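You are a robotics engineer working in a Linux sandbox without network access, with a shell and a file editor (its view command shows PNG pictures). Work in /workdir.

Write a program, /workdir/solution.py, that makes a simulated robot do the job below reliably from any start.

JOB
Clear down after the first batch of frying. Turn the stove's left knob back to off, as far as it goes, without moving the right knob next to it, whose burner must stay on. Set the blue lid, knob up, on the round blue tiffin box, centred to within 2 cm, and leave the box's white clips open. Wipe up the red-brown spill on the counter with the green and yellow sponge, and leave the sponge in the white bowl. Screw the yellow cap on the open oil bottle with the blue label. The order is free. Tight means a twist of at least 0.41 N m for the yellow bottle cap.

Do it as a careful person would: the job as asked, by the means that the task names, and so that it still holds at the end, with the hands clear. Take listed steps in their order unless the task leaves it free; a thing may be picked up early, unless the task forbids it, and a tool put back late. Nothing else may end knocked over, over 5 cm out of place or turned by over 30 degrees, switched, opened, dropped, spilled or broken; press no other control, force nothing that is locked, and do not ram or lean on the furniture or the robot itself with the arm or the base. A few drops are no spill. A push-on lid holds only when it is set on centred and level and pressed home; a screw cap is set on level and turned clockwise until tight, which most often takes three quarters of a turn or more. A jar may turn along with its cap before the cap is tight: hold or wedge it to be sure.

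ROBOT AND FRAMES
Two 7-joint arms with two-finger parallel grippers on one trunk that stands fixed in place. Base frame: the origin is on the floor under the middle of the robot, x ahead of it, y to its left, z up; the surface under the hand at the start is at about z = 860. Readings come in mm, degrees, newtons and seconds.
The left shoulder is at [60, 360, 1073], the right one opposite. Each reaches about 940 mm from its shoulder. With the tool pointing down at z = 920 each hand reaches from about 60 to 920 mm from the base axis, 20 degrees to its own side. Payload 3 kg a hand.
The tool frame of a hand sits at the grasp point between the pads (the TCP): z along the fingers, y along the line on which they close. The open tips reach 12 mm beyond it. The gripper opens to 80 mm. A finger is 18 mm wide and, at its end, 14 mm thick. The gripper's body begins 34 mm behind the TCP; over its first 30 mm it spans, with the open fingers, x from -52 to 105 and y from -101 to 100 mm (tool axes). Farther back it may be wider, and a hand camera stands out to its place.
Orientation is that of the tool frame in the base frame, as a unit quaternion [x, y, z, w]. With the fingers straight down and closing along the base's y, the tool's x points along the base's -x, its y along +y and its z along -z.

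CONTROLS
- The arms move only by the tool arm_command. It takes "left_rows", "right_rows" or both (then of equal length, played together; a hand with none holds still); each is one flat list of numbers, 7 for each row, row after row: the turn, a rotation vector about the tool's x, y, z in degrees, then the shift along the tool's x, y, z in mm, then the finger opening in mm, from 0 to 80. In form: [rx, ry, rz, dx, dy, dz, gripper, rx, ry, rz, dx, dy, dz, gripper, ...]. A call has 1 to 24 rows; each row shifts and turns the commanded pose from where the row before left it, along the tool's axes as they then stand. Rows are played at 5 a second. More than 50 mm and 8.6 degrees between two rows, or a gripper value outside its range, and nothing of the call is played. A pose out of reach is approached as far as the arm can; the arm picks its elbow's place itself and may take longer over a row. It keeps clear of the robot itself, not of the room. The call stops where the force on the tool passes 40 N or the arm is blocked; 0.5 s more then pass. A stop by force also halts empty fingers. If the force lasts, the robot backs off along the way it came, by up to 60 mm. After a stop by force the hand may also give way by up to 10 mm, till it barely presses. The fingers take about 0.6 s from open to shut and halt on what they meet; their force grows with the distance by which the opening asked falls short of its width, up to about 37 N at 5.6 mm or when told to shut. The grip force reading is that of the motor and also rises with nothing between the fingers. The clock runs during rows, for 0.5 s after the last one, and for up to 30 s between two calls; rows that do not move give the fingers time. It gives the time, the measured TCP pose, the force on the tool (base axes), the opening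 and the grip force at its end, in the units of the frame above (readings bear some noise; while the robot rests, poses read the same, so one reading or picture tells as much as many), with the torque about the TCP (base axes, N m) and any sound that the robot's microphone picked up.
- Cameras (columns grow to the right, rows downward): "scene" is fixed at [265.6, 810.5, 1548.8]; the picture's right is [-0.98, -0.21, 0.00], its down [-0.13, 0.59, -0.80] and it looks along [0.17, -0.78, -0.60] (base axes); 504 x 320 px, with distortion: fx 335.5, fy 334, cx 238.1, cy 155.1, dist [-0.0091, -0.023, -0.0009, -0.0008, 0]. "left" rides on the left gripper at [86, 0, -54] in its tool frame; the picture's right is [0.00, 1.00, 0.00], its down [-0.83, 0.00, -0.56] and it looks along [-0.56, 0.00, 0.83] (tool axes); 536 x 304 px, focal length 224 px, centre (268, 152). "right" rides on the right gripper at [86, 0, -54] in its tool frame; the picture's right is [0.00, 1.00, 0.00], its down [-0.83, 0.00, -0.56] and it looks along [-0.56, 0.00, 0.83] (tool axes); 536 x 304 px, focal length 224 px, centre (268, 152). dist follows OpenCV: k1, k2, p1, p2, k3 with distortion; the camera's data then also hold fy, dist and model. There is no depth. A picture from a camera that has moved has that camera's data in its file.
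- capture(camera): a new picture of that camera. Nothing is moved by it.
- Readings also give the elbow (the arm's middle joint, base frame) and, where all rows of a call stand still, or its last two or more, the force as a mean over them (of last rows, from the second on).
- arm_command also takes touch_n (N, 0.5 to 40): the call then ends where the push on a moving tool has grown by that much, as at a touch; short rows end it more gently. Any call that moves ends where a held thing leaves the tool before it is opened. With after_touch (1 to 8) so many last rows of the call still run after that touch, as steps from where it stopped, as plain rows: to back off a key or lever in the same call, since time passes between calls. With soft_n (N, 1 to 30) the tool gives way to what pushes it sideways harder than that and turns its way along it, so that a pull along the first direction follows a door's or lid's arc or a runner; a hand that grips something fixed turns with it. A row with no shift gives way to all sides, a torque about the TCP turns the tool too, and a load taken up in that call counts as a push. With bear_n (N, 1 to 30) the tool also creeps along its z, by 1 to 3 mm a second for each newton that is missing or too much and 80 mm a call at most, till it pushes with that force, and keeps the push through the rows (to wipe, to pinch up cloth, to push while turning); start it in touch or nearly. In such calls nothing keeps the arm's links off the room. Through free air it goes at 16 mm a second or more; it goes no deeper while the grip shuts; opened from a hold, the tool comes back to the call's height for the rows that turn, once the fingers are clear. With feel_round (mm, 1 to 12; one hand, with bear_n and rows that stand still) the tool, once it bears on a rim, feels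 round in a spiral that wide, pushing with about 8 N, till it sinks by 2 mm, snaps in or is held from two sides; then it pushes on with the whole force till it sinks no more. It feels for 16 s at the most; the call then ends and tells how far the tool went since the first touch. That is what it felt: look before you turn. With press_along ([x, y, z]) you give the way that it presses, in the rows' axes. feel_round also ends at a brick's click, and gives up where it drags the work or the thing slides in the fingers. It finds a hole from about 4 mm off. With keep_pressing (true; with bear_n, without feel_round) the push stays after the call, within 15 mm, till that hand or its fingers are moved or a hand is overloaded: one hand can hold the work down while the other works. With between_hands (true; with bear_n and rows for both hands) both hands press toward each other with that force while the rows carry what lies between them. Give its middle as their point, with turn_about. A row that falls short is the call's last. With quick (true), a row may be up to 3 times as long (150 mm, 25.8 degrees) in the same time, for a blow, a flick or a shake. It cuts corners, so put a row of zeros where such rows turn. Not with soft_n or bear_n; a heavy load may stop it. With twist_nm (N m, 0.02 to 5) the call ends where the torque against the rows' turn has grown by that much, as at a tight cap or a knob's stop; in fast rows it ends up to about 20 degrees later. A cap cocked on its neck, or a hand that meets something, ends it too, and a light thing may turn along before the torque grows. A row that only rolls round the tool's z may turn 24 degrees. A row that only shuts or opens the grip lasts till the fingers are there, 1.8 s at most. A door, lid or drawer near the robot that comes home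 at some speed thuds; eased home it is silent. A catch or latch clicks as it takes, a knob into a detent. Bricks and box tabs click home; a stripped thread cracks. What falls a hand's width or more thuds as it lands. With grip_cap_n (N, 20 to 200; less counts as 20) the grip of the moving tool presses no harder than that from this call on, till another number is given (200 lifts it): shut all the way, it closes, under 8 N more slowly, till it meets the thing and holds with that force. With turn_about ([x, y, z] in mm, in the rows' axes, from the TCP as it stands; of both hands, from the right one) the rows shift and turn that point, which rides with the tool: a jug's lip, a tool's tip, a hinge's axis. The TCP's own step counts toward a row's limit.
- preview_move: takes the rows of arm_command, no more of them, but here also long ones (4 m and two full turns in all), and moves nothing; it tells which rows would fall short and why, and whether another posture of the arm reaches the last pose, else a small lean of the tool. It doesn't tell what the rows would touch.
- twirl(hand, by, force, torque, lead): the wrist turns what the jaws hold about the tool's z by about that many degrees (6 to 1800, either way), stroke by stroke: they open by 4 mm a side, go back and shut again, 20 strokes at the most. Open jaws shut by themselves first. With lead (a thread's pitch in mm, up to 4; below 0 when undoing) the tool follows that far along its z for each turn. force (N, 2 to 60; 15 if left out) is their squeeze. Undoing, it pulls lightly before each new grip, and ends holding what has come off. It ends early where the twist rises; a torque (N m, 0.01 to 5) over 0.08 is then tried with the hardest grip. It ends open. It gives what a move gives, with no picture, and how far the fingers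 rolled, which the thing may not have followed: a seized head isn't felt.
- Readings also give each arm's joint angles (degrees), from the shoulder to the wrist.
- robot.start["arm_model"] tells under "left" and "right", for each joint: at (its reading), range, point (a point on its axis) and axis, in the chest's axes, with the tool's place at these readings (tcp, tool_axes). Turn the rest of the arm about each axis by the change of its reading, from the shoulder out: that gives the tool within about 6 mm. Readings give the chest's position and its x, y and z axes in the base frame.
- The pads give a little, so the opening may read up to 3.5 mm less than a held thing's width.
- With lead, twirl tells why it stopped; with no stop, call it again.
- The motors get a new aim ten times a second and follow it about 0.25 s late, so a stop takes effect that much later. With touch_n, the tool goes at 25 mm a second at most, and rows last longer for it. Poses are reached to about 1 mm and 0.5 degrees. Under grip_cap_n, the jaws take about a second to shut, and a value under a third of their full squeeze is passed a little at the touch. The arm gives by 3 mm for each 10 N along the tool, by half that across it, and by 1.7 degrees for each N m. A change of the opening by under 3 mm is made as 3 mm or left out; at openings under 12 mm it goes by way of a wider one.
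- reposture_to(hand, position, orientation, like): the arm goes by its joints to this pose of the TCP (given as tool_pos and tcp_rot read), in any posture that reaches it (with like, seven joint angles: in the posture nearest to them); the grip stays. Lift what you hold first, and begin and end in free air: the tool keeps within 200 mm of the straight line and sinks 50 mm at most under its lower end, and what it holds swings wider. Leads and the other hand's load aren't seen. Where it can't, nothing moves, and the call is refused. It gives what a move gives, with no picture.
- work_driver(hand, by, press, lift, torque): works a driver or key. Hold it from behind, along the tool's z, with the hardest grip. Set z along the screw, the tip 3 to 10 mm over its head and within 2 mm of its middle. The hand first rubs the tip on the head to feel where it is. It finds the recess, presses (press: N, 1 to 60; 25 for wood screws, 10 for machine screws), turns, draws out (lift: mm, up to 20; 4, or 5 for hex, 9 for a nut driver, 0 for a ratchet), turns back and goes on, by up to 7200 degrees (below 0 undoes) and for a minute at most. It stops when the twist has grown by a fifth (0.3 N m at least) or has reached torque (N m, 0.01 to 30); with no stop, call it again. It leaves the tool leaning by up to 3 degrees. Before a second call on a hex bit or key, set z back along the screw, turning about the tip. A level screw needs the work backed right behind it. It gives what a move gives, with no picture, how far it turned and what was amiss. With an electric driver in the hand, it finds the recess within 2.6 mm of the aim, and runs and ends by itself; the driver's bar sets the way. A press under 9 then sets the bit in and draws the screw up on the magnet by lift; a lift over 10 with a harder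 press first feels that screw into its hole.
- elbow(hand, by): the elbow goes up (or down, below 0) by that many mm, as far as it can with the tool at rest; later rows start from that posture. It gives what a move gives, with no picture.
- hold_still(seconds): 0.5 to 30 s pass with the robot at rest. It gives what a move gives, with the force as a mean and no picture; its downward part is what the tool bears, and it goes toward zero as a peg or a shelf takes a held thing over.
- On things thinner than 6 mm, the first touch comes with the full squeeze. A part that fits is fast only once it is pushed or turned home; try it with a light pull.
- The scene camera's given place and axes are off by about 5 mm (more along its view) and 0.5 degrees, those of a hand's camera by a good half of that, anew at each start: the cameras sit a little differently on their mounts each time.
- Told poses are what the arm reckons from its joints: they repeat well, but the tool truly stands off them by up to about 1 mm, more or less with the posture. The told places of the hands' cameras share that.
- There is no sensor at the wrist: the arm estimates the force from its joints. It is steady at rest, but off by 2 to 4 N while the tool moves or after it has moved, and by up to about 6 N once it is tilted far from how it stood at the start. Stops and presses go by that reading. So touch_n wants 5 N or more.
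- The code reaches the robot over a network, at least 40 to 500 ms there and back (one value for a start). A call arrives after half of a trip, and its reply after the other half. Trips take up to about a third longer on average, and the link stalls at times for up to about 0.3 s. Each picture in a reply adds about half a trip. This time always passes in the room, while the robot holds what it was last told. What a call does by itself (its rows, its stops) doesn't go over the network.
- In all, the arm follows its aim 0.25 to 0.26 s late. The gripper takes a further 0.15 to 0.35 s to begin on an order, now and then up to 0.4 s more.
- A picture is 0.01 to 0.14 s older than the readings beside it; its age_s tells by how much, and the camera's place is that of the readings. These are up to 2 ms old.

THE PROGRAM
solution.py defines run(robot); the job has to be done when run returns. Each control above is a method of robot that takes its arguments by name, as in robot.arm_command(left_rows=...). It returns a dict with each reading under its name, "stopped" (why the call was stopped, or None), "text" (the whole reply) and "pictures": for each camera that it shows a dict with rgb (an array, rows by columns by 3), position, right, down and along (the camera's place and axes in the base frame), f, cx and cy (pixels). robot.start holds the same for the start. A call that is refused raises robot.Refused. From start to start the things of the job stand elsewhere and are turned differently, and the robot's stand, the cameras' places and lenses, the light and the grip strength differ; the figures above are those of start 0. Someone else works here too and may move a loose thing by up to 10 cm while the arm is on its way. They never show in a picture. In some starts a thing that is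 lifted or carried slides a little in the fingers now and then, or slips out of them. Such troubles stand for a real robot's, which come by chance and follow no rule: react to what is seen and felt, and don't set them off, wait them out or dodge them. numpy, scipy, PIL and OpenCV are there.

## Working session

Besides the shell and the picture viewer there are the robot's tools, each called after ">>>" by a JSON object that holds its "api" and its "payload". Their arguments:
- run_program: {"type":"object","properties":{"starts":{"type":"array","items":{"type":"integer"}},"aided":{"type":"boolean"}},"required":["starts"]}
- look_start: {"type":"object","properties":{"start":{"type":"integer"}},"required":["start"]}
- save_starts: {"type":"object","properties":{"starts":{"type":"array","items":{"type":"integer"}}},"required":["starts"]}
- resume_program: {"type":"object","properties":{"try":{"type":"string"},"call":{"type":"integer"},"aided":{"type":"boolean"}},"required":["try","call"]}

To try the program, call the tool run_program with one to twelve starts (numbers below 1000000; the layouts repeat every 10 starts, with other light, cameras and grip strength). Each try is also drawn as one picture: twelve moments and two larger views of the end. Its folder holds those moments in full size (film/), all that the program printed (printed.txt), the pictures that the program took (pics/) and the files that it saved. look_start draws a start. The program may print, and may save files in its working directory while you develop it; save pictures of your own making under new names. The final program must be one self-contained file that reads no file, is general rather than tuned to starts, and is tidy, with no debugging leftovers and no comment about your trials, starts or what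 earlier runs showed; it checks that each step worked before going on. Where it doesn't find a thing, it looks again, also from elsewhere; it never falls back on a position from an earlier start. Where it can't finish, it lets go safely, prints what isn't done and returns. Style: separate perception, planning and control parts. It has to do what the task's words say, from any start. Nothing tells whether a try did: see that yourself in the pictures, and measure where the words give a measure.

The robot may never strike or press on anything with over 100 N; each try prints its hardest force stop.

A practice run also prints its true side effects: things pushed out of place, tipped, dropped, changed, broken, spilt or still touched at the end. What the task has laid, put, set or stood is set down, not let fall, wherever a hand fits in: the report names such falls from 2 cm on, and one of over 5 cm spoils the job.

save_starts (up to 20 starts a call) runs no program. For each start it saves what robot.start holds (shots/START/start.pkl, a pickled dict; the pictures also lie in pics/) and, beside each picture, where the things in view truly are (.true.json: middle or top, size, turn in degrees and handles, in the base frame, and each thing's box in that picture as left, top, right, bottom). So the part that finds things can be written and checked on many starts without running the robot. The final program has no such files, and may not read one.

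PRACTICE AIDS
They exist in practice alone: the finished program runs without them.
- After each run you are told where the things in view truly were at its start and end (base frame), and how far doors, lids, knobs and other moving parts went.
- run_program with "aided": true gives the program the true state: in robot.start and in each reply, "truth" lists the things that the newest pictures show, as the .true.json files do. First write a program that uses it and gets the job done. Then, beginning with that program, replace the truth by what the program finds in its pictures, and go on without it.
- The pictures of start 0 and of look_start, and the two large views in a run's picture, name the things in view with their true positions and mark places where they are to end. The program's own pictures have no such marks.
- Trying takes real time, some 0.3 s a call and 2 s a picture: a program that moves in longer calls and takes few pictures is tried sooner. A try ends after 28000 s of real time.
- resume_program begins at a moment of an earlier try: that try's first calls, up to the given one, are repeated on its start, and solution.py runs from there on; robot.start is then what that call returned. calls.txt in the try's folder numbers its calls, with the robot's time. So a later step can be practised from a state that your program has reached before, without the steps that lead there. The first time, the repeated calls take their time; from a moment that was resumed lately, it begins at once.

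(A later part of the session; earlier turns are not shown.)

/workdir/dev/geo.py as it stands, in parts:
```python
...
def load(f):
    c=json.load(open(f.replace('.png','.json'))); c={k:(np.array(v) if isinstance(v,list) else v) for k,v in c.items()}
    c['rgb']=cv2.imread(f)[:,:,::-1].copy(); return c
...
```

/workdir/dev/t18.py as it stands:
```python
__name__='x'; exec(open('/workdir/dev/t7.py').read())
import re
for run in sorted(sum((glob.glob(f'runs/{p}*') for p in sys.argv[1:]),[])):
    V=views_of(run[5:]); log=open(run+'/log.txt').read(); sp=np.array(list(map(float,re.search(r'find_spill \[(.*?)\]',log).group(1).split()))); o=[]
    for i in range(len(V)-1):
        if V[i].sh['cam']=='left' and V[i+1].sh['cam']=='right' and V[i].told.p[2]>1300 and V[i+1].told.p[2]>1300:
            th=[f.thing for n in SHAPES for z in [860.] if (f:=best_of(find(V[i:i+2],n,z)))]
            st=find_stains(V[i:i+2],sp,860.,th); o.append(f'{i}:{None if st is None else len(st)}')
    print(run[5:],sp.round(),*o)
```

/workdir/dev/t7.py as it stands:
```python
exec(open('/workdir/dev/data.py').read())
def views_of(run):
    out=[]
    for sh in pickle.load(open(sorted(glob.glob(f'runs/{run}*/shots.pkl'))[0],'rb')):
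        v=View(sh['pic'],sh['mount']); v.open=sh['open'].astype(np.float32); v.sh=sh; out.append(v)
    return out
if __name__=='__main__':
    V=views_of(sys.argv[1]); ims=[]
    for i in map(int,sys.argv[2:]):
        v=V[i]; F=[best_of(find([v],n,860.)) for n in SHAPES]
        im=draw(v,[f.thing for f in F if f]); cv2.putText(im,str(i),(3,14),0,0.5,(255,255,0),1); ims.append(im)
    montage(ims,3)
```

```bash
cd /workdir; cat src/40_control.py src/50_job.py
```

```text
# ======================================================================================
# Control
# ======================================================================================

class Trouble(Exception):
    """A step did not go as planned."""


class Link:
    """The robot and its latest readings."""

    def __init__(self, robot):
        self.robot, self.readings = robot, robot.start

    def call(self, control, **arguments):
        try:
            self.readings = getattr(self.robot, control)(**arguments)
        except self.robot.Refused as refusal:
            raise Trouble(f"{control} was refused: {refusal}") from refusal
        return self.readings

    def picture(self, camera):
        return self.robot.capture(camera=camera)["pictures"][camera]


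class Arm:
    ROWS_PER_CALL, TURN_PER_ROW = 24, 8.0

    def __init__(self, link, hand):
        self.link, self.hand = link, hand
        self.model = ArmModel(link.robot.start, hand)
        self.aim, self.opening = self.pose, 80.0
        self.mount = np.zeros(6)
        self.load = None
        self.way_out = None
        self.other = None
        self.parked = None

    def reading(self, name):
        return self.link.readings[f"{self.hand}_{name}"]

    @property
    def pose(self):
        return Pose(np.array(self.reading("tool_pos"), float), Rotation.from_quat(self.reading("tcp_rot")).as_matrix())

    @property
    def joints(self):
        return np.array(self.reading("joint angles"), float)

    @property
    def gap(self):
        return self.reading("finger_gap")

    def park(self):
        """Marks the room that the arm now takes up as the room that the other one has to keep out of."""
        self.parked = np.vstack([self.model.links(self.joints), placed(HAND_BODY, self.pose)])

    def holds(self, name):
        return GRIPS[name].least_gap < self.gap < 50 and self.reading("finger_force") > 2.5

    def view(self, of_load=False):
        covers = finger_hulls(self.gap) + ([self.load.points * (1.08, 1.08, 1.25)] if self.load and not of_load else [])
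        pose = self.pose
        return View(self.link.picture(self.hand), self.mount, [cover @ pose.R.T + pose.p for cover in covers])

    def rows_through(self, poses, step):
        """Rows from the commanded pose through these, each with the pose that it leads to."""
        now, rows = self.aim, []
        for pose in poses:
            spin = Rotation.from_matrix(now.R.T @ pose.R).as_rotvec(degrees=True)
            count = max(1, int(np.ceil(max(distance(pose.p, now.p) / step, np.linalg.norm(spin) / self.TURN_PER_ROW))))
            shift, rotation = (pose.p - now.p) / count, Rotation.from_rotvec(spin / count, degrees=True).as_matrix()
            for _ in range(count):
                row = [*(spin / count), *(shift @ now.R), self.opening]
                now = Pose(now.p + shift, now.R @ rotation)
                rows.append((row, now))
        return rows

    def play(self, poses, step, retries=4, **options):
        """Goes through the poses; tells whether it was stopped on the way."""
        rows = self.rows_through(poses, step)
        for first in range(0, len(rows), self.ROWS_PER_CALL):
            batch = rows[first:first + self.ROWS_PER_CALL]
            reply = self.link.call("arm_command", **options,
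                                   **{f"{self.hand}_rows": [float(value) for row, _ in batch for value in row]})
            self.aim = batch[-1][1]
            astray = distance(self.aim.p, self.pose.p) > (15 if "bear_n" in options else 8)
            if reply["stopped"] or astray:
                break
        if reply["stopped"] or "bear_n" in options or distance(self.aim.p, self.pose.p) > 2:
            self.aim = self.pose
        if self.load and not self.holds(self.load.name):
            name, self.load = self.load.name, None
            raise Trouble(f"the {name} slipped out of the {self.hand} hand")
        # A soft load that settles in the fingers can pass for one that has left them.
        alarm = re.search(r"row (\d+).*left the tool", str(reply["stopped"]))
        if alarm and self.load and retries:
            rest = rows[first + min(int(alarm.group(1)), len(batch)) - 1:]
            return self.play([pose for _, pose in rest], step, retries - 1, **options)
        return bool(reply["stopped"]) or astray

    def move(self, *poses, step=None):
        """Goes through the poses in free air."""
        stopped = self.play(poses, step or (25 if self.load else 40))
        if stopped and distance(self.pose.p, poses[-1].p) > 8:
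            raise Trouble(f"the {self.hand} hand was stopped short: {self.link.readings['stopped'] or 'out of reach'}")

    def settle(self, pose, step=20):
        """Goes to a pose and takes out what error is left."""
        self.move(pose, step=step)
        if distance(self.pose.p, pose.p) > 0.9:
            self.aim = self.pose
            self.move(pose)

    def touch(self, pose, step, force=6.0):
        """Goes toward a pose until it meets something; tells whether it did."""
        return self.play([pose], step, touch_n=force)

    def stay(self, rows, **options):
        return self.play([self.aim] * rows, 1.0, **options)

    def grip(self, opening, most=200.0):
        self.opening = opening
        self.stay(1, grip_cap_n=most)

    def release(self, opening):
        self.load = None
        self.grip(opening)

    def travel(self, pose, joints):
        """Goes by the joints to a pose high over the counter, in the planned posture."""
        self.link.call("reposture_to", hand=self.hand, position=pose.p.tolist(), like=joints.tolist(),
                       orientation=Rotation.from_matrix(pose.R).as_quat().tolist())
        arrived = distance(self.pose.p, pose.p) < 8
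        self.aim = pose if arrived else self.pose
        if not arrived:
            raise Trouble(f"the {self.hand} hand did not get to where it was sent")

    def twirl(self, degrees, lead, torque):
        """Turns what is between the fingers. Gives how far they rolled and whether the torque was reached."""
        self.load = None
        text = self.link.call("twirl", hand=self.hand, by=degrees, force=20, lead=lead, torque=torque)["text"]
        self.aim, self.opening = self.pose, float(np.clip(self.gap, 0, 80))
        rolled = re.search(r"fingers rolled: (-?[\d.]+)", text)
        return abs(float(rolled.group(1))) if rolled else 0.0, "rose to the torque" in text


# ======================================================================================
# The job: looking, fetching and setting down
# ======================================================================================

COUNTER_HEIGHT = 860.0
# Further places to look from: ahead, out to the arm's side, height over the counter, and yaw.
LOOKOUTS = [(330, 60, 340, 0), (580, 240, 340, 0), (330, 470, 340, 0), (520, 20, 340, 40), (420, 200, 340, -40)]


class Worker:
    def __init__(self, robot):
        link = Link(robot)
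        self.arms = [Arm(link, hand) for hand in HANDS]
        self.arms[0].other, self.arms[1].other = self.arms[::-1]
        self.scene = Scene(COUNTER_HEIGHT)
        self.planner = Planner(self.scene)

    def upper_first(self):
        return sorted(self.arms, key=lambda arm: -arm.pose.p[2])

    def rise(self, arm):
        if arm.way_out:
            pose, arm.way_out = arm.way_out, None
            arm.move(pose, step=15)
        if self.planner.overhead(arm.pose).p[2] > arm.pose.p[2] + 35:
            arm.move(self.planner.overhead(arm.aim))

    def go(self, arm, plan):
        """Brings the hand to the first pose of a plan."""
        if plan is None:
            raise Trouble(f"the {arm.hand} hand has no clear way there")
        pose, joints = plan.poses[0], plan.joints[0]
        if arm.load:
            arm.move(*self.planner.carry(arm, pose, joints))
        elif distance(arm.pose.p, pose.p) > 3 or np.abs(arm.joints - joints).max() > 4:
            self.rise(arm)
            arm.travel(pose, joints)

    def rest(self, arm):
        self.go(arm, self.planner.stand_by(arm) if arm.load else self.planner.lookout(arm))
        arm.park()

    def recognise(self, views, wanted=(), **options):
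        """Notes the things that the views show. Gives the sightings of the wanted ones."""
        elsewhere = self.scene.done_with | {arm.load.name for arm in self.arms if arm.load}
        sightings = {}
        for name in SHAPES:
            known = self.scene.things.get(name)
            if name in elsewhere or not (known or name in wanted):
                continue
            found = [seen for z in self.scene.levels(name)
                     for seen in find(views, name, z, known and known._replace(p=at(known.p, z)), **options)]
            best = best_of(seen for seen in found if self.scene.allows(seen.thing))
            if best and name in wanted:
                sightings[name] = best
            if best and (name in wanted or best.support > 0.7 and distance(best.thing.p, known.p) > 15):
                self.scene.note(best.thing._replace(yaw=clip_bearing(views, best.thing)) if name == "box" else best.thing)
        return sightings

    def look(self, arm, name):
        return self.recognise([arm.view()], [name], least_shown=0.3).get(name)

    def survey(self):
        """Looks over the whole counter from both resting places. Gives the views."""
        scene = self.scene
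        for arm in self.upper_first():
            self.rest(arm)
        views = [arm.view() for arm in self.arms]
        self.recognise(views, SHAPES)
        things = list(scene.things.values())
        on_counter = WORKSPACE.xy[..., 0] > front_edge(views, scene.counter) + 20
        scene.bare_room = WORKSPACE.room(other_things(views, scene.counter, things) | ~on_counter)
        scene.clutter_room = WORKSPACE.room(other_things(views, scene.counter + CLUTTER_HEIGHT - 15, things) & on_counter)
        return views

    def search(self, detect, what):
        """Looks from place after place until detect finds what it is after in the views taken so far."""
        views = self.survey()
        for lookout, arm in itertools.product(LOOKOUTS, self.arms):
            found = detect(views)
            if found is not None:
                return found
            plan = self.planner.lookout(arm, *lookout)
            if plan and not arm.load:
                self.go(arm, plan)
                views.append(arm.view())
                self.rest(arm)
        raise Trouble(f"the {what} is not to be seen")

    def locate(self, name, afresh=False):
        if afresh:
            self.scene.things.pop(name, None)
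        if name not in self.scene.things:
            self.search(lambda views: self.recognise(views[-2:], [name]).get(name), name)
        return self.scene.things[name]

    def calibrate_cameras(self):
        """Each hand looks at a round thing from several sides, which tells how its camera sits on its mount."""
        self.survey()
        for arm in self.arms:
            for _ in range(3):
                thing = min(map(self.locate, ("lid", "bowl")), key=lambda thing: distance(thing.p, arm.model.shoulder))
                sightings = []
                for plan in self.planner.views_round(arm, thing):
                    self.go(arm, plan)
                    sightings += filter(None, [best_of(find([arm.view()], thing.name, thing.p[2], thing, any_height=True))])
                self.rest(arm)
                mount, counter, misfit = calibrate(sightings, self.scene.counter) if len(sightings) > 3 else (0, 0, np.inf)
                if misfit < 1.0:
                    arm.mount, self.scene.counter = mount, counter
                    break
                self.locate(thing.name, afresh=True)
        self.scene.things.clear()

    def approach(self, arm, name, plan_for):
        """Follows a plan for a thing up to its last pose but one, looking at each and planning anew if the thing
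        has been moved. Gives the last pose, set right by the last look; None if there is no plan."""
        for _ in range(5):
            thing = self.locate(name)
            plan = plan_for(thing)
            if plan is None:
                return None
            self.go(arm, plan)
            there, shift = False, np.zeros(3)
            for index, pose in enumerate(plan.poses[:-1]):
                if index:
                    arm.settle(shifted(pose, shift), step=25)
                if index == 1:
                    arm.way_out = arm.aim
                view = arm.view()
                seen = self.recognise([view], [name], least_shown=0.3)
                now = self.scene.things[name]
                there, shift = bool(seen) or there and is_filled(view, now), now.p - thing.p
                if np.linalg.norm(shift) > 12 or abs(wrap(now.yaw - thing.yaw, 180)) > 10 or index and not there:
                    break
            else:
                return shifted(plan.poses[-1], shift)
            self.rise(arm)
            if not there:
                self.locate(name, afresh=True)
        raise Trouble(f"the {name} could not be closed in on")

    def bring(self, arm, name, plan_for):
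        """Carries the load over a thing, and after it if it has been moved. Gives the plan's last pose."""
        for _ in range(4):
            thing = self.locate(name)
            plan = plan_for(thing)
            self.go(arm, plan)
            self.recognise([arm.view(), arm.other.view()], [name], least_shown=0.3)
            if distance(self.scene.things[name].p, thing.p) < 10:
                return plan.poses[-1]
        raise Trouble(f"the {name} could not be closed in on")

    def pick(self, arm, name, upright):
        """Grasps a thing and lifts it a little."""
        grip = GRIPS[name]
        arm.opening = grip.wide
        pose = self.approach(arm, name, lambda thing: self.planner.grasp(arm, thing, upright))
        if pose is None:
            raise Trouble(f"the {arm.hand} hand has no clear grasp on the {name}")
        arm.settle(backed(pose, NEAR))
        if arm.touch(pose, 4.0, force=10) and distance(arm.pose.p, pose.p) > 5:
            raise Trouble(f"the fingers met something before they were round the {name}")
        arm.grip(grip.shut, most=200 if name == "lid" else 25)
        if not arm.holds(name):
            raise Trouble(f"the fingers closed without the {name}")
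        load = held_as(self.scene.things.pop(name), arm.pose)
        arm.load, arm.way_out = load._replace(offset=load.offset * (1, 0, 1)), None
        arm.move(backed(arm.aim, 45), step=12)

    def fetch(self, arm, name, upright=True):
        """Gets a thing into this hand, by way of a better spot if it is out of reach or too close to another."""
        if arm.load and arm.load.name == name:
            return
        helper = arm.other if arm.other.load else self.planner.helper(arm, self.locate(name), upright)
        if helper:
            if not helper.load:
                self.pick(helper, name, upright=False)
            self.put_aside(helper, arm)
            self.rest(arm.other)
        self.pick(arm, name, upright)

    def check_load(self, arm):
        """Measures where the load sits in the fingers by now; tells whether it looks as it should."""
        pose, load = arm.pose, arm.load
        expected = Thing(load.name, pose.p + pose.R @ load.offset, 0.0)
        seen = fit(arm.view(of_load=True), expected, any_height=True, least_shown=0.3)
        if seen:
            load = held_as(seen.thing, pose)
            arm.load = load._replace(offset=load.offset * (1, 0, 1))
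        return seen is not None

    def lower(self, arm, pose):
        """Lowers the load until it bears. Gives how far above the pose that was; None if it met nothing."""
        arm.settle(shifted(pose, 14 * Z), step=15)
        return arm.pose.p[2] - pose.p[2] if arm.touch(shifted(pose, -10 * Z), 1.5) else None

    def let_go(self, arm):
        """Opens the fingers round the load, notes where it stands and backs out."""
        pose, load = arm.pose, arm.load
        self.scene.things[load.name] = Thing(load.name, pose.p + pose.R @ load.offset, bearing(pose.R[:, 0]))
        arm.release(min(GRIPS[load.name].wide, 72))
        arm.move(backed(arm.aim, 60), step=15)

    def put_aside(self, arm, taker):
        plan = self.planner.put_aside(arm, taker)
        self.go(arm, plan)
        self.lower(arm, plan.poses[-1])
        name = arm.load.name
        self.let_go(arm)
        self.scene.things[name].p[2] = self.scene.counter

    def make_safe(self):
        """After trouble: sets down what is held, lets go of the rest and brings both hands clear."""
        for arm in self.upper_first():
            with contextlib.suppress(Trouble):
                if not arm.load:
                    arm.release(80 if arm.gap > 50 else 60)
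                    self.rest(arm)
        for arm in self.arms:
            with contextlib.suppress(Trouble):
                if arm.load:
                    self.put_aside(arm, arm)
                self.rest(arm)
```

```bash
cd /workdir; cat src/30_model.py; cat dev/hook.py dev/lg.sh; python dev/t18.py 027
```

```text
# ======================================================================================
# Planning: the robot's body and what it has to keep clear of
# ======================================================================================

def specks(points):
    """The points as balls (x, y, z, radius) of no size."""
    return np.c_[points, np.zeros(len(points))]


HAND_BODY = np.vstack([
    specks(box_points((-20, 20), (-101, 101), (-100, -34))),
    specks(box_points((-52, -30), (-20, 20), (-84, -44))),
    [[92, 0, -66, 20], [65, 0, -78, 9], [45, 0, -88, 9]],
    [[0, 68, -126, 25], [0, -95, -113, 13], [0, -68, -118, 12]],
    [[32 * np.cos(a), 32 * np.sin(a), -116, 13] for a in np.arange(0, 6.2, 0.52)],
    [[0, 0, -z, 46] for z in (150, 175, 200, 225, 250)],
])


def finger_balls(gap):
    one = [[x, gap / 2 + y, z, 7] for x in (-3, 3) for y, z in ((7, 5), (8, -6), (14, -17), (19, -28))]
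    return np.vstack([one, np.multiply(one, [1, -1, 1, 1])])


def finger_hulls(gap):
    one = np.array([[x, gap / 2 + y, z] for x in (-10, 10) for y, z in ((0, 13), (15, 13), (5, -34), (30, -34))])
    return [one, one * [1, -1, 1]]


def placed(balls, pose):
    return np.c_[balls[:, :3] @ pose.R.T + pose.p, balls[:, 3]]


class ArmModel:
    """Forward and inverse kinematics of one arm, and its shape as a set of balls."""

    def __init__(self, start, hand):
        model = start["arm_model"][hand]
        chest_axes = np.array(start["chest axes"])
        self.rest = np.array(model["at"])
        self.limits = np.array(model["range"])
        self.points = np.array(model["point"]) @ chest_axes + start["chest position"]
        self.axes = np.array([unit(a) for a in np.array(model["axis"]) @ chest_axes])
        self.tool = Pose(np.array(model["tcp"]) @ chest_axes + start["chest position"],
                         Rotation.from_matrix((np.array(model["tool_axes"]) @ chest_axes).T).as_matrix())
        self.shoulder = self.points[0]

    def forward(self, q):
        steps = Rotation.from_rotvec(self.axes * np.radians(q - self.rest)[:, None]).as_matrix()
        R, t = np.eye(3), np.zeros(3)
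        points, axes = np.empty((7, 3)), np.empty((7, 3))
        for i, step in enumerate(steps):
            points[i], axes[i] = R @ self.points[i] + t, R @ self.axes[i]
            t = t + R @ (self.points[i] - step @ self.points[i])
            R = R @ step
        return Pose(R @ self.tool.p + t, R @ self.tool.R), points, axes

    def follow(self, pose, q):
        """Joint angles for a pose, reached from q with the third joint kept; None if there are none."""
        q = np.array(q, float)
        low, high = self.limits[:, 0] + 5, self.limits[:, 1] - 5
        low[3] = 38.0
        last = np.inf
        for i in range(40):
            now, points, axes = self.forward(q)
            miss = np.r_[(pose.p - now.p) / 300, Rotation.from_matrix(pose.R @ now.R.T).as_rotvec()]
            size = np.abs(miss).max()
            if size < 1e-3:
                return q
            if i > 8 and size > 0.98 * last:
                break
            last = size
            J = np.vstack([np.cross(axes, now.p - points).T / 300, axes.T])
            J[:, 2] = 0
            step = J.T @ np.linalg.solve(J @ J.T + 1e-4 * np.eye(6), miss)
            q = np.clip(q + np.degrees(step) * min(1, 0.5 / np.abs(step).max()), low, high)
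        return None

    def posture(self, pose, swivel=0.0):
        """Joint angles for a pose with the elbow up; None if it is out of reach that way."""
        reach = pose.p - 200 * pose.R[:, 2] - self.shoulder
        side = np.sign(self.axes[0, 2])
        q = np.array([side * bearing(reach), 10.0, swivel, 110.0, 0.0, 70.0, 0.0])
        for _ in range(2):
            now = self.forward(q)[0]
            tip = Rotation.align_vectors([pose.R[:, 2]], [now.R[:, 2]])[0].as_matrix()
            roll = bearing((pose.R.T @ tip @ now.R)[:, 0])
            spin = np.sign(self.forward(q)[2][6] @ now.R[:, 2])
            middle = self.limits[6].mean()
            q[6] = middle + wrap(q[6] - spin * roll - middle)
            found = self.follow(pose, q)
            if found is not None:
                return found
            q[[1, 3, 5]] = 40.0, 70.0, 50.0
        return None

    def links(self, q):
        """The balls of the upper arm, forearm and wrist."""
        pose, points, axes = self.forward(q)
        elbow, wrist, across = points[3], points[5], axes[5]
        back = axes[4] * np.sign(axes[4] @ (elbow - wrist))
        balls = [[*(points[1] + t * (points[2] - points[1])), 68] for t in (0.3, 0.55, 0.8)]
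        balls += [[*(elbow + t * axes[3]), 62] for t in (-50, 0, 50)]
        balls += [[*(wrist + b * back - s * across), r] for b, s, r in (
            (330, 0, 62), (280, 0, 60), (230, 0, 60), (185, 45, 54), (140, 75, 38), (100, 85, 38), (55, 90, 42),
            (0, 78, 56), (0, 35, 52), (0, -12, 54))]
        balls.append([*((wrist + pose.p - 207 * pose.R[:, 2]) / 2), 48])
        return np.array(balls)

    def trace(self, poses, swivel):
        """Joint angles for each of several poses that follow one another; None if one is out of reach."""
        joints = [self.posture(poses[0], swivel)]
        for pose in poses[1:]:
            if joints[-1] is not None:
                joints.append(self.follow(pose, joints[-1]))
        return None if joints[-1] is None else joints


def post_clearance(balls, xy, radius, top):
    """Least distance between a set of balls, or each of several sets, and an upright cylinder."""
    out = np.hypot(balls[..., 0] - xy[0], balls[..., 1] - xy[1]) - radius
    up = balls[..., 2] - top
    gap = np.where((out > 0) & (up > 0), np.hypot(out, up), np.maximum(out, up))
    return (gap - balls[..., 3]).min(-1)




# ---- development hook ----
import pickle, os, time as _time, traceback
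_run, _log, _shots, _truth = run, open('log.txt', 'w'), [], {}
_NAMES = {'lid': 'tiffin lid', 'box': 'blue tiffin box', 'bottle': 'blue oil bottle', 'cap': 'yellow bottle cap', 'sponge': 'sponge', 'bowl': 'cereal bowl'}
_n = [0]
def _l(*a): print(*a, file=_log, flush=True)
def _r(v, k=1): return np.round(np.array(v, float), k).tolist()
def _see(reply):
    for t in reply.get('truth') or []: _truth[t['name']] = t
_call = Link.call
def _call2(self, control, **a):
    _n[0] += 1
    r = _call(self, control, **a); _see(r)
    h = a.get('hand') or ('left' if 'left_rows' in a else 'right')
    opts = {k: v for k, v in a.items() if k not in ('left_rows', 'right_rows', 'hand', 'position', 'orientation', 'like')}
    extra = ';'.join(l[:150] for l in r['text'].split('\n') if not l.startswith(('left_', 'right_', 'chest', 't:', 'left joints', 'right joints')))
    _l(f"{_n[0]} t{r['t']:.0f} {control[:5]} {h[0]} n{len(a.get(h + '_rows', [])) // 7}", opts or '', _r(r[h + '_tool_pos']), 'gap', r[h + '_finger_gap'], r[h + '_finger_force'], 'F', _r(r[h + '_wrist_force'], 0), 'q', [int(v) for v in r[h + '_joint angles']], extra)
    return r
Link.call = _call2
def _picture(self, camera):
    _n[0] += 1
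    r = self.robot.capture(camera=camera); _see(r)
    _shots.append(dict(n=_n[0], cam=camera, pic=r['pictures'][camera], truth=r.get('truth'), state={k: v for k, v in self.readings.items() if k not in ('pictures', 'text', 'truth', 'arm_model')}))
    _l(_n[0], 'shot', len(_shots) - 1, camera)
    return r['pictures'][camera]
Link.picture = _picture
_view = Arm.view
def _view2(self, *a, **k):
    v = _view(self, *a, **k); _shots[-1].update(mount=self.mount.copy(), load=self.load and tuple(self.load), open=v.open > 0.5); return v
Arm.view = _view2
def _err(thing):
    t = _truth.get(_NAMES[thing.name])
    if not t or 'centre' not in t: return ''
    c = np.array(t['centre'], float); c[2] = c[2] - 16 if thing.name == 'sponge' else t['foot_top_z'][0]
    return f'err {_r(thing.p - c)}'
_note = Scene.note
def _note2(self, thing):
    _l('   note', thing.name, _r(thing.p), round(thing.yaw), _err(thing)); _note(self, thing)
Scene.note = _note2
def _wrap(name, show):
    f = globals()[name]
    def g(*a, **k):
        r = f(*a, **k); _l('   ' + name, show(r)); return r
    globals()[name] = g
_wrap('calibrate', lambda r: (_r(r[0], 2), _r(r[1:], 2)))
_wrap('match_panel', lambda r: (round(float(r[0]), 2), r[1]))
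_wrap('bar_angle', str)
_wrap('find_spill', str)
_wrap('find_stains', lambda r: r if r is None else (len(r), _r(r.mean(0)) if len(r) else ''))
_wrap('lies_in_bowl', str)
_check = Worker.check_load
def _check2(self, arm):
    old = arm.load.offset; r = _check(self, arm); p = arm.pose
    _l('   check_load', r, _r(old), '->', _r(arm.load.offset), _err(Thing(arm.load.name, p.p + p.R @ arm.load.offset, 0))); return r
Worker.check_load = _check2
_go = Worker.go
def _go2(self, arm, plan):
    if plan: _l('   go', arm.hand, 'merit %.0f' % plan.merit, _r(plan.poses[-1].p), 'yaw %.0f tilt %.0f' % (wrap(bearing(plan.poses[-1].R[:, 1]) - 90), np.degrees(np.arccos(np.clip(-plan.poses[-1].R[2, 2], -1, 1)))), [int(v) for v in plan.joints[0]])
    return _go(self, arm, plan)
Worker.go = _go2
_travel = Arm.travel
def _travel2(self, pose, joints):
    P = _W[0].planner; q0 = self.joints
    c = min(P.clearance(np.vstack([placed(np.vstack([HAND_BODY, finger_balls(80)]), self.model.forward(q)[0]), self.model.links(q)])) for q in np.linspace(q0, joints, 15))
    if c < 35: _l('   TRAVEL clearance %.0f' % c)
    return _travel(self, pose, joints)
Arm.travel = _travel2
_W = []
def _step(what, f):
    def g(w):
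        _W[:] = [w]
        _l('=====', what, 'after call', _n[0], 'mounts', [_r(a.mount, 2) for a in w.arms], 'counter', _r(w.scene.counter))
        if _MOUNTS is not None and what.startswith('calib'):
            w.arms[0].mount, w.arms[1].mount = np.array(_MOUNTS); return
        try: f(w)
        except Trouble as t: _l('TROUBLE', t); raise
    return what, g
_MOUNTS, _ONLY, _FIRST = None, None, 0
def run(robot):
    _see(robot.start); _n[0] = _FIRST
    if 'arm_model' not in robot.start: robot.start['arm_model'] = _MODEL
    STEPS[:] = [_step(*s) for i, s in enumerate(STEPS) if _ONLY is None or i in _ONLY]
    t = _time.process_time()
    try: _run(robot)
    except Exception: traceback.print_exc(file=_log); print(traceback.format_exc()[-700:])
    finally:
        pickle.dump(_shots, open('shots.pkl', 'wb')); _log.flush(); print('calls', _n[0], 'cpu %.0f' % (_time.process_time() - t))
#!/bin/bash
# lg.sh run from-pattern to-pattern
sed -n "/$2/,/${3:-ZZZZ}/p" /workdir/runs/$1/log.txt | grep -v "go .* \[370.0" | sed "s/the force on the tool changed by as much as was asked.*/TOUCH/; s/; the commanded pose is now the measured one//; s/ mounts .*//; s/arm_c //; s/\.0,/,/g; s/\.0\]/]/g; s/, /,/g" | cut -c1-${W:-200}
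027_start100 [499. -18.] 0:1872 16:1873 22:1872 24:1860 41:0 54:0
027_start110 [501. -20.] 0:2101 16:1861 23:1866 25:1863 42:0 55:0
027_start114 [499. -22.] 0:1898 16:1988 22:1998 24:2001 38:0 47:0
027_start116 [501.  81.] 0:1900 16:1903 22:1903 24:1901 38:0 47:0
027_start126 [499.  80.] 0:1929 16:1904 22:1903 24:1899 38:0 47:0
027_start4 [502. -20.] 0:2038 16:1857 22:1875 24:1869 38:0 47:0
```

```bash
cd /workdir; for r in 027_start4 027_start116 027_start114; do echo "#### $r"; grep "note box" runs/$r/log.txt | head -8;  W=150 dev/lg.sh $r "= wipe" "= leave" | grep -v " shot \|note " | tail -42; done; ls runs/027_start4 runs/027_start4/film
```

```text
#### 027_start4
   note box [569.2, 125.1, 860.0] 0 err [1.2, -6.9, 0.0]
   note box [569.5, 133.8, 859.8] 0 err [1.5, 1.8, -0.2]
   note box [569.7, 133.9, 859.8] 0 err [1.7, 1.9, -0.2]
   note box [569.6, 133.8, 859.8] 0 err [1.6, 1.8, -0.2]
   note box [569.5, 133.8, 859.8] 3 err [1.5, 1.8, -0.2]
   note box [569.5, 133.7, 859.8] 3 err [1.5, 1.7, -0.2]
   note box [569.1, 132.3, 859.8] 0 err [1.1, 0.3, -0.2]
===== wipe up the spill after call 54
55 t98 l n1  [811.8,42.6,967] gap 80.0 0.0 F [1,0,1] q [45,45,-28,89,-16,8,47] 
56 t100 l n4  [812.4,43,1124.3] gap 80.0 0.0 F [0,-1,0] q [43,32,-24,84,-15,24,38] 
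57 t102 repos l n0  [369.5,309.6,1290.3] gap 80.0 0.1 F [2,1,-1] q [7,-33,0,116,1,108,8] 
   find_spill [502.35177866 -20.09486166]
   find_stains (1872,[500.2,-18.8])
   go left merit 27 [277,72.1,883.8] yaw -103 tilt 0 [53,-35,0,144,0,71,-50]
62 t118 repos l n0  [276.3,72.3,1125] gap 80.0 0.1 F [2,1,0] q [52,-35,0,144,0,71,-50] 
64 t121 l n7  [276.9,72.4,963.7] gap 80.0 0.0 F [-1,-0,1] q [52,-23,1,160,0,43,-50] 
66 t122 l n2  [275.1,72,916.1] gap 80.0 0.1 F [0,1,-0] q [52,-15,1,162,0,33,-50] 
68 t124 l n1  [275.2,71.8,916.1] gap 80.0 0.1 F [1,1,-0] q [52,-15,1,162,0,33,-50] 
69 t126 l n8 {'touch_n': 10} [274.8,71.6,884] gap 80.0 0.1 F [1,1,1] q [51,-9,1,163,0,26,-49] 
70 t129 l n1 {'grip_cap_n': 25} [275,71.3,884.2] gap 33.5 9.8 F [1,0,2] q [51,-9,1,163,0,26,-49] 
71 t130 l n4  [274.7,71.7,928.2] gap 33.1 9.7 F [1,-0,0] q [51,-18,1,162,0,35,-50] 
   go left merit -19 [510.3,-25.2,884.2] yaw -60 tilt 0 [39,16,1,118,0,44,-18]
73 t138 l n16  [500.3,-25.5,928.7] gap 33.1 9.1 F [0,-0,2] q [43,16,-2,119,1,44,-19] 
74 t139 l n5  [500.5,-25.5,891.8] gap 33.1 9.3 F [0,-0,0] q [43,20,-1,119,1,39,-19] 
75 t141 l n4 {'touch_n': 10} [500.7,-25.7,883.7] gap 33.5 9.8 F [2,-1,4] q [43,21,-1,119,1,38,-19] 
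76 t143 l n8 {'bear_n': 6.0} [500.7,-25.7,881.9] gap 33.5 10.5 F [1,-1,6] q [42,21,-1,119,1,38,-19] 
77 t144 l n4  [525,-24.9,889.1] gap 33.1 9.6 F [0,0,1] q [41,23,-2,115,1,41,-20] 
78 t146 l n3 {'touch_n': 10} [525.5,-25,884.2] gap 33.5 10.0 F [-1,-0,4] q [41,23,-1,115,1,40,-21] 
79 t148 l n8 {'bear_n': 6.0} [525.5,-25.5,883] gap 33.5 11.0 F [1,0,5] q [41,24,-1,115,1,40,-21] 
80 t149 l n5  [484.8,-35,889.4] gap 33.1 9.6 F [0,-1,0] q [43,20,0,120,0,39,-17] 
81 t150 l n3 {'touch_n': 10} [485.2,-35.1,884.1] gap 33.5 9.8 F [1,1,2] q [43,20,-1,120,0,38,-17] 
82 t153 l n8 {'bear_n': 6.0} [485.4,-35.3,881.5] gap 33.5 10.3 F [0,0,5] q [43,20,0,120,0,38,-17] 
83 t154 l n4  [509.9,-25,888.7] gap 33.1 9.3 F [-2,2,0] q [41,21,-1,117,0,40,-20] 
84 t155 l n3 {'touch_n': 10} [510.4,-25.7,883.7] gap 33.5 10.0 F [1,1,4] q [41,22,-1,118,0,39,-19] 
85 t157 l n8 {'bear_n': 6.0} [511,-25.8,882.7] gap 33.5 10.1 F [-0,1,7] q [41,22,-1,118,0,39,-19] 
86 t158 l n3  [495.3,-24.5,889.8] gap 33.1 9.0 F [0,-0,1] q [41,20,0,120,0,39,-19] 
87 t160 l n4 {'touch_n': 10} [495,-24.8,884] gap 33.5 10.1 F [1,-1,5] q [41,20,0,120,0,38,-19] 
88 t162 l n8 {'bear_n': 6.0} [495.1,-25.3,882.2] gap 33.5 10.2 F [0,0,6] q [41,21,0,120,0,38,-19] 
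89 t164 l n5  [534.6,-19.5,890.7] gap 33.1 9.2 F [0,-1,-0] q [39,23,-1,114,0,41,-21] 
90 t165 l n4 {'touch_n': 10} [535.2,-20.3,883.6] gap 33.5 10.5 F [-0,0,5] q [39,24,-1,114,0,40,-21] 
91 t167 l n8 {'bear_n': 6.0} [534.8,-19.7,882.6] gap 33.5 10.4 F [0,0,6] q [39,24,-1,114,0,40,-21] 
92 t170 l n11 {'bear_n': 6.0} [504.5,-26.5,881] gap 33.5 10.2 F [-2,-1,8] q [40,22,0,118,0,39,-19] 
93 t173 l n13 {'bear_n': 6.0} [514.8,-25.1,880.2] gap 33.5 10.5 F [-4,-1,7] q [39,23,0,117,0,39,-19] 
94 t176 l n12 {'bear_n': 6.0} [510,-25.4,880.4] gap 33.5 10.0 F [-3,-0,7] q [39,22,0,118,0,39,-19] 
95 t177 l n4  [511.9,-24.1,926.5] gap 33.1 9.3 F [-2,0,-0] q [39,18,1,117,0,45,-18] 
96 t180 l n11  [489.9,0.8,1140.1] gap 33.1 9.1 F [1,0,-1] q [37,0,2,108,0,71,-19] 
98 t182 l n5  [537.1,-80.8,1139.5] gap 33.1 9.5 F [-1,1,-0] q [39,16,4,86,-1,77,-16] 
   find_stains (10,[464.1,-43.8])
===== leave the sponge in the bowl after call 99
#### 027_start116
   note box [516.3, 253.7, 860.0] 24 err [1.3, 0.7, 0.0]
   note box [515.6, 252.3, 860.3] 24 err [0.6, -0.7, 0.3]
   note box [515.4, 252.3, 860.3] 24 err [0.4, -0.7, 0.3]
   note box [515.5, 252.5, 860.3] 24 err [0.5, -0.5, 0.3]
   note box [515.9, 252.3, 860.3] 24 err [0.9, -0.7, 0.3]
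   note box [515.9, 252.4, 860.3] 24 err [0.9, -0.6, 0.3]
   note box [516.1, 252.4, 860.3] 24 err [1.1, -0.6, 0.3]
===== wipe up the spill after call 57
58 t101 l n1  [812.2,139.3,969.1] gap 80.0 0.1 F [0,2,-2] q [32,37,-19,97,-18,7,38] 
59 t103 l n4  [812.1,138.1,1124.9] gap 80.0 0.1 F [-1,2,-2] q [29,24,-14,92,-15,24,30] 
60 t106 repos l n0  [369.5,309.8,1290.3] gap 80.0 0.1 F [0,-1,-1] q [7,-32,0,116,1,108,8] 
   find_spill [501.40298507  80.92537313]
   find_stains (1891,[499.5,80.3])
   go left merit 16 [319,97.3,884.3] yaw -94 tilt 0 [45,-34,0,143,0,70,-48]
65 t122 repos l n0  [318.5,97.5,1124.9] gap 80.0 0.0 F [1,1,-0] q [44,-34,0,143,0,70,-49] 
67 t125 l n7  [320.8,96.5,964.2] gap 80.0 0.1 F [0,0,-0] q [44,-21,1,158,0,42,-49] 
69 t126 l n2  [320.4,95.4,916.8] gap 80.0 0.0 F [-1,-0,-2] q [43,-13,1,160,0,33,-49] 
71 t128 l n1  [320.5,95.4,916.9] gap 80.0 0.2 F [-1,-0,-2] q [43,-13,1,160,0,33,-49] 
72 t130 l n8 {'touch_n': 10} [320.3,95.6,884.4] gap 80.0 0.1 F [0,-0,-1] q [43,-8,1,161,0,26,-48] 
73 t133 l n1 {'grip_cap_n': 25} [320.5,95.1,885.3] gap 33.5 9.7 F [1,0,0] q [43,-8,1,161,0,26,-48] 
74 t134 l n4  [319.8,95.7,929.4] gap 33.2 9.5 F [0,-0,-1] q [43,-16,2,160,1,35,-49] 
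   go left merit -22 [504.5,80.2,885.3] yaw -60 tilt 0 [30,7,2,132,0,40,-27]
76 t141 l n14  [499.2,80.3,930.2] gap 33.2 9.4 F [0,0,1] q [33,7,-1,132,0,40,-27] 
77 t143 l n5  [499.3,80,892.8] gap 33.2 9.1 F [2,-1,-0] q [33,11,0,133,0,35,-27] 
78 t144 l n4 {'touch_n': 10} [499.7,80.1,884.3] gap 33.5 10.1 F [1,-1,3] q [33,12,0,133,0,33,-27] 
79 t147 l n8 {'bear_n': 6.0} [500.1,79.6,881.9] gap 33.5 10.2 F [0,-1,6] q [33,13,0,133,0,33,-27] 
80 t148 l n3  [484.1,65.6,890.5] gap 33.2 9.0 F [0,-1,-1] q [34,11,0,134,0,34,-25] 
81 t149 l n3 {'touch_n': 10} [484.6,65.4,885.2] gap 33.5 9.6 F [-0,-0,1] q [34,12,0,134,0,34,-25] 
82 t151 l n8 {'bear_n': 6.0} [485.2,65,881.8] gap 33.8 10.5 F [-1,0,6] q [34,12,0,133,0,33,-25] 
83 t153 l n4  [513.7,86,890.5] gap 33.2 9.0 F [0,-0,-0] q [31,13,0,131,0,35,-28] 
84 t154 l n3 {'touch_n': 10} [514.8,84.7,885] gap 33.5 9.9 F [0,0,3] q [31,14,0,131,0,35,-29] 
85 t156 l n8 {'bear_n': 6.0} [515.2,84.2,882.6] gap 33.5 10.8 F [-0,0,6] q [31,14,0,131,0,34,-29] 
86 t157 l n2  [514.6,85.7,891.3] gap 33.2 9.4 F [1,0,-1] q [31,13,0,131,0,35,-28] 
87 t159 l n4 {'touch_n': 10} [514.3,85.2,885] gap 33.5 10.1 F [2,1,2] q [31,13,0,131,0,35,-29] 
88 t161 l n8 {'bear_n': 6.0} [514.5,84.9,882.5] gap 33.5 10.6 F [1,1,6] q [31,14,0,131,0,34,-29] 
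89 t162 l n4  [484,86.3,890.5] gap 33.2 8.9 F [0,0,-1] q [32,9,0,136,0,33,-27] 
90 t164 l n3 {'touch_n': 10} [484.5,84.9,884.6] gap 33.5 10.2 F [-0,-0,3] q [32,10,0,136,0,33,-27] 
91 t166 l n8 {'bear_n': 6.0} [485.2,84.9,882.2] gap 33.5 10.2 F [-1,0,5] q [32,11,0,136,0,32,-27] 
92 t168 l n5  [529,79.4,890.5] gap 33.2 9.8 F [1,0,-1] q [31,15,0,128,0,36,-28] 
93 t169 l n3 {'touch_n': 10} [530.3,80.2,885.4] gap 33.5 10.0 F [0,0,3] q [30,15,0,128,0,35,-28] 
94 t171 l n8 {'bear_n': 6.0} [529.6,80.5,882.9] gap 33.5 9.9 F [1,0,5] q [30,16,0,128,0,35,-29] 
95 t174 l n11 {'bear_n': 6.0} [493.3,79.4,880.9] gap 33.5 10.6 F [-2,-3,6] q [31,12,1,134,0,33,-27] 
96 t178 l n15 {'bear_n': 6.0} [508.9,80.2,880] gap 33.5 10.9 F [-3,0,7] q [30,14,1,131,0,34,-27] 
97 t180 l n12 {'bear_n': 6.0} [504.6,80.1,880] gap 33.5 10.3 F [-2,0,5] q [30,13,1,132,0,34,-27] 
98 t182 l n4  [505.2,80.8,928.4] gap 33.2 9.4 F [1,0,1] q [30,8,2,131,0,40,-27] 
99 t185 l n11  [489.4,101.7,1138.6] gap 33.2 9.2 F [2,0,0] q [28,-10,2,120,0,70,-29] 
101 t187 l n5  [536.7,20.1,1139.8] gap 33.2 9.5 F [0,0,-1] q [30,4,5,102,0,72,-23] 
   find_stains (8,[462.1,57.7])
===== leave the sponge in the bowl after call 102
#### 027_start114
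   note box [567.3, 130.9, 860.0] 0 err [-0.7, -1.1, 0.0]
   note box [567.0, 135.2, 860.7] 3 err [-1.0, 3.2, 0.7]
   note box [567.3, 135.2, 860.7] 3 err [-0.7, 3.2, 0.7]
   note box [567.1, 135.3, 860.7] 3 err [-0.9, 3.3, 0.7]
   note box [566.9, 135.8, 860.7] 3 err [-1.1, 3.8, 0.7]
   note box [566.6, 135.4, 860.7] 3 err [-1.4, 3.4, 0.7]
   note box [567.8, 131.6, 860.7] 0 err [-0.2, -0.4, 0.7]
===== wipe up the spill after call 54
55 t118 l n1  [806.7,42,969.4] gap 80.0 0.0 F [1,0,-1] q [44,43,-25,88,-12,13,41] 
56 t119 l n4  [806.2,41.9,1124.6] gap 80.0 0.2 F [2,-1,-1] q [42,32,-23,82,-11,29,34] 
57 t122 repos l n0  [369.5,310.5,1290.5] gap 80.0 0.1 F [1,0,-0] q [7,-32,0,115,1,108,8] 
   find_spill [499.29292929 -22.38383838]
   find_stains (1963,[499.4,-20.3])
   go left merit 27 [274.2,71.4,884.7] yaw -103 tilt 0 [53,-36,0,144,0,71,-50]
62 t140 repos l n0  [274.1,71.3,1125.9] gap 80.0 0.2 F [1,2,-1] q [53,-35,0,144,0,71,-50] 
64 t143 l n7  [275.5,72.5,964.5] gap 80.0 0.1 F [-0,1,-0] q [52,-23,0,160,0,43,-50] 
66 t146 l n2  [275.3,72.6,916.4] gap 80.0 0.1 F [-1,1,-0] q [52,-16,0,162,0,33,-50] 
68 t148 l n1  [275.5,72.4,916.7] gap 80.0 0.2 F [-0,1,-0] q [52,-16,0,162,0,33,-50] 
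69 t150 l n8 {'touch_n': 10} [275.8,72.6,884.1] gap 80.0 0.0 F [1,1,-1] q [52,-9,0,163,0,26,-50] 
70 t153 l n1 {'grip_cap_n': 25} [275.4,72.2,885.8] gap 26.1 14.8 F [-0,1,2] q [52,-10,0,163,0,26,-50] stopped in row 1 (left hand): the held thing lef
71 t155 l n4  [274.7,72.9,931.3] gap 33.3 8.9 F [-0,0,-1] q [52,-18,1,162,0,36,-50] 
   go left merit -21 [499.4,-24.7,885.8] yaw -75 tilt 0 [40,16,1,119,0,44,-33]
73 t163 l n16  [499.4,-25.2,931.2] gap 33.3 8.9 F [-1,1,-1] q [43,16,-1,119,0,44,-33] 
74 t165 l n5  [499,-24.9,894.3] gap 33.3 8.9 F [0,-1,-0] q [42,20,-1,119,0,40,-33] 
75 t167 l n4 {'touch_n': 10} [499.4,-24.8,885.6] gap 33.6 9.3 F [-1,1,2] q [44,21,-3,120,1,39,-34] 
76 t169 l n8 {'bear_n': 6.0} [499.2,-25,881.9] gap 33.9 10.2 F [-0,2,4] q [44,21,-3,120,1,38,-34] 
77 t171 l n3  [519.1,-24,890.6] gap 33.6 9.4 F [0,2,1] q [43,22,-3,116,1,41,-36] 
78 t172 l n3 {'touch_n': 10} [519.3,-25,885.2] gap 33.6 10.3 F [-1,3,3] q [42,23,-3,116,2,40,-36] 
79 t175 l n8 {'bear_n': 6.0} [520,-25,882.3] gap 33.6 10.2 F [1,2,5] q [42,23,-3,116,2,40,-36] 
80 t176 l n5  [473.9,-25.1,891.4] gap 33.3 9.3 F [0,1,-1] q [44,17,-2,124,1,38,-33] 
81 t178 l n4 {'touch_n': 10} [474.7,-24.8,884.9] gap 33.6 9.7 F [-1,1,4] q [45,18,-2,124,0,37,-32] 
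82 t181 l n8 {'bear_n': 6.0} [474.8,-24.8,882.4] gap 33.6 10.5 F [0,1,4] q [45,18,-2,124,0,36,-32] 
83 t182 l n3  [493.8,-19.5,891.5] gap 33.3 9.7 F [0,0,-2] q [43,19,-2,121,1,39,-34] 
84 t184 l n4 {'touch_n': 10} [494.3,-20,884.9] gap 33.6 9.8 F [-0,2,2] q [43,20,-2,121,0,38,-34] 
85 t186 l n8 {'bear_n': 6.0} [495.5,-20.3,882.1] gap 33.6 11.0 F [-1,2,5] q [43,20,-2,121,1,37,-34] 
86 t188 l n3  [508.4,-23.6,890.1] gap 33.3 9.6 F [-0,1,-0] q [42,21,-2,118,1,40,-35] 
87 t189 l n3 {'touch_n': 10} [509.6,-25,885.4] gap 33.6 8.8 F [-0,2,2] q [42,22,-2,118,1,39,-34] 
88 t192 l n8 {'bear_n': 6.0} [509.9,-25.6,882.9] gap 33.6 10.5 F [-2,2,6] q [42,22,-2,118,1,39,-34] 
89 t193 l n2  [509.5,-24.4,891.3] gap 33.3 9.8 F [-0,1,-1] q [42,21,-1,118,1,40,-35] 
90 t195 l n4 {'touch_n': 10} [509.4,-25,885.3] gap 33.6 9.9 F [-0,1,3] q [42,22,-1,118,1,39,-35] 
91 t198 l n8 {'bear_n': 6.0} [509.4,-25.3,882.5] gap 33.6 10.5 F [2,2,5] q [42,22,-1,118,1,39,-35] 
92 t201 l n11 {'bear_n': 6.0} [493.5,-20.2,880] gap 33.6 10.3 F [-3,-1,6] q [42,20,-1,121,1,37,-34] 
93 t205 l n16 {'bear_n': 6.0} [513.5,-23.8,879.3] gap 33.6 10.5 F [-5,2,7] q [40,23,0,117,0,39,-35] 
94 t208 l n12 {'bear_n': 6.0} [499.6,-25.1,879] gap 33.9 10.7 F [-3,1,7] q [41,21,0,119,0,38,-34] 
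95 t210 l n4  [500.7,-24,926.9] gap 33.6 9.1 F [1,1,-2] q [40,16,0,119,0,44,-33] 
96 t213 l n11  [492.3,1.7,1140.7] gap 33.6 8.8 F [1,0,-1] q [38,0,1,108,0,71,-35] 
98 t216 l n5  [516.5,-89.6,1141.9] gap 33.6 9.0 F [1,1,-1] q [41,14,3,88,-1,76,-29] 
   find_stains (0,'')
===== leave the sponge in the bowl after call 99
runs/027_start4:
calls.txt
film
film.png
log.txt
pics
printed.txt
shots.pkl
solution.py

runs/027_start4/film:
00_0s.png
01_23s.png
02_44s.png
03_70s.png
04_88s.png
05_105s.png
06_138s.png
07_164s.png
08_198s.png
09_247s.png
10_319s.png
11_372s.png
```

```bash
cd /workdir; cat > dev/t19.py <<'E'
import pickle,sys
for r in sys.argv[1:]:
    S=pickle.load(open(f'/workdir/runs/{r}/shots.pkl','rb')); last={}
    print(r)
    for i,s in enumerate(S):
        for t in s['truth'] or []:
            if 'clip' in t['name'] or 'bottle' in t['name'] and 'blue' in t['name']:
                k={a:b for a,b in t.items() if a not in('box','name','picture_box')}
                key=str({a:b for a,b in k.items() if 'box' not in a})
                if last.get(t['name'])!=key: print(' ',i,s['n'],t['name'],key[:230])
                last[t['name']]=key
E
python dev/t19.py 027_start4 027_start116 027_start114
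```

```text
027_start4
  0 3 blue oil bottle {'centre': [454.0, -218.0, 961.0], 'size': [71.0, 71.0, 202.0], 'yaw': -115.0, 'tilt': 0, 'foot_top_z': [860.0, 1062.0]}
  0 3 back tiffin clip {'centre': [512.0, 214.0, 906.0], 'handles': [[506.0, 222.0, 897.0]], 'moves': 'turns', 'axis': [-0.82, -0.57, 0.0], 'pivot': [527.0, 192.0, 912.0], 'now': 100.0, 'shut_open': [0.0, 100.0]}
  2 6 front tiffin clip {'centre': [513.0, 49.0, 906.0], 'handles': [[508.0, 41.0, 897.0]], 'moves': 'turns', 'axis': [0.83, -0.55, 0.0], 'pivot': [528.0, 71.0, 912.0], 'now': 100.0, 'shut_open': [0.0, 100.0]}
  2 6 side tiffin clip {'centre': [668.0, 133.0, 906.0], 'handles': [[677.0, 133.0, 897.0]], 'moves': 'turns', 'axis': [-0.01, 1.0, 0.0], 'pivot': [641.0, 133.0, 912.0], 'now': 100.0, 'shut_open': [0.0, 100.0]}
  30 97 front tiffin clip {'centre': [515.0, 51.0, 925.0], 'handles': [[508.0, 41.0, 925.0]], 'moves': 'turns', 'axis': [0.83, -0.55, 0.0], 'pivot': [528.0, 71.0, 912.0], 'now': 57.5, 'shut_open': [0.0, 100.0]}
  46 157 blue oil bottle {'centre': [455.0, -217.0, 961.0], 'size': [71.0, 71.0, 202.0], 'yaw': -115.0, 'tilt': 0, 'foot_top_z': [860.0, 1062.0]}
  47 172 blue oil bottle {'centre': [456.0, -201.0, 961.0], 'size': [71.0, 71.0, 202.0], 'yaw': -99.0, 'tilt': 0, 'foot_top_z': [860.0, 1062.0]}
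  55 195 front tiffin clip {'centre': [515.0, 51.0, 925.0], 'handles': [[508.0, 41.0, 925.0]], 'moves': 'turns', 'axis': [0.83, -0.55, 0.0], 'pivot': [528.0, 71.0, 912.0], 'now': 57.6, 'shut_open': [0.0, 100.0]}
027_start116
  0 3 blue oil bottle {'centre': [475.0, -112.0, 961.0], 'size': [71.0, 71.0, 202.0], 'yaw': -87.0, 'tilt': 0, 'foot_top_z': [860.0, 1062.0]}
  0 3 back tiffin clip {'centre': [430.0, 305.0, 906.0], 'handles': [[422.0, 310.0, 897.0]], 'moves': 'turns', 'axis': [-0.52, -0.85, 0.0], 'pivot': [453.0, 291.0, 912.0], 'now': 100.0, 'shut_open': [0.0, 100.0]}
  0 3 front tiffin clip {'centre': [498.0, 155.0, 906.0], 'handles': [[497.0, 145.0, 897.0]], 'moves': 'turns', 'axis': [0.99, -0.17, 0.0], 'pivot': [503.0, 181.0, 912.0], 'now': 100.0, 'shut_open': [0.0, 100.0]}
  2 6 side tiffin clip {'centre': [606.0, 294.0, 906.0], 'handles': [[614.0, 298.0, 897.0]], 'moves': 'turns', 'axis': [-0.41, 0.91, 0.0], 'pivot': [582.0, 283.0, 912.0], 'now': 100.0, 'shut_open': [0.0, 100.0]}
  30 100 front tiffin clip {'centre': [498.0, 154.0, 917.0], 'handles': [[496.0, 143.0, 913.0]], 'moves': 'turns', 'axis': [0.99, -0.17, 0.0], 'pivot': [503.0, 181.0, 912.0], 'now': 76.2, 'shut_open': [0.0, 100.0]}
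  46 155 blue oil bottle {'centre': [476.0, -112.0, 961.0], 'size': [71.0, 71.0, 202.0], 'yaw': -86.0, 'tilt': 0, 'foot_top_z': [860.0, 1062.0]}
  47 170 blue oil bottle {'centre': [475.0, -112.0, 961.0], 'size': [71.0, 71.0, 202.0], 'yaw': -86.0, 'tilt': 0, 'foot_top_z': [860.0, 1062.0]}
027_start114
  0 3 blue oil bottle {'centre': [454.0, -218.0, 961.0], 'size': [71.0, 71.0, 202.0], 'yaw': -115.0, 'tilt': 0, 'foot_top_z': [860.0, 1062.0]}
  0 3 back tiffin clip {'centre': [512.0, 214.0, 906.0], 'handles': [[506.0, 222.0, 897.0]], 'moves': 'turns', 'axis': [-0.82, -0.57, 0.0], 'pivot': [527.0, 192.0, 912.0], 'now': 100.0, 'shut_open': [0.0, 100.0]}
  2 6 front tiffin clip {'centre': [513.0, 49.0, 906.0], 'handles': [[508.0, 41.0, 897.0]], 'moves': 'turns', 'axis': [0.83, -0.55, 0.0], 'pivot': [528.0, 71.0, 912.0], 'now': 100.0, 'shut_open': [0.0, 100.0]}
  2 6 side tiffin clip {'centre': [668.0, 133.0, 906.0], 'handles': [[677.0, 133.0, 897.0]], 'moves': 'turns', 'axis': [-0.01, 1.0, 0.0], 'pivot': [641.0, 133.0, 912.0], 'now': 100.0, 'shut_open': [0.0, 100.0]}
  30 97 front tiffin clip {'centre': [513.0, 49.0, 916.0], 'handles': [[506.0, 39.0, 912.0]], 'moves': 'turns', 'axis': [0.83, -0.55, 0.0], 'pivot': [528.0, 71.0, 912.0], 'now': 77.7, 'shut_open': [0.0, 100.0]}
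  47 171 blue oil bottle {'centre': [454.0, -219.0, 961.0], 'size': [71.0, 71.0, 202.0], 'yaw': -120.0, 'tilt': 0, 'foot_top_z': [860.0, 1062.0]}
```

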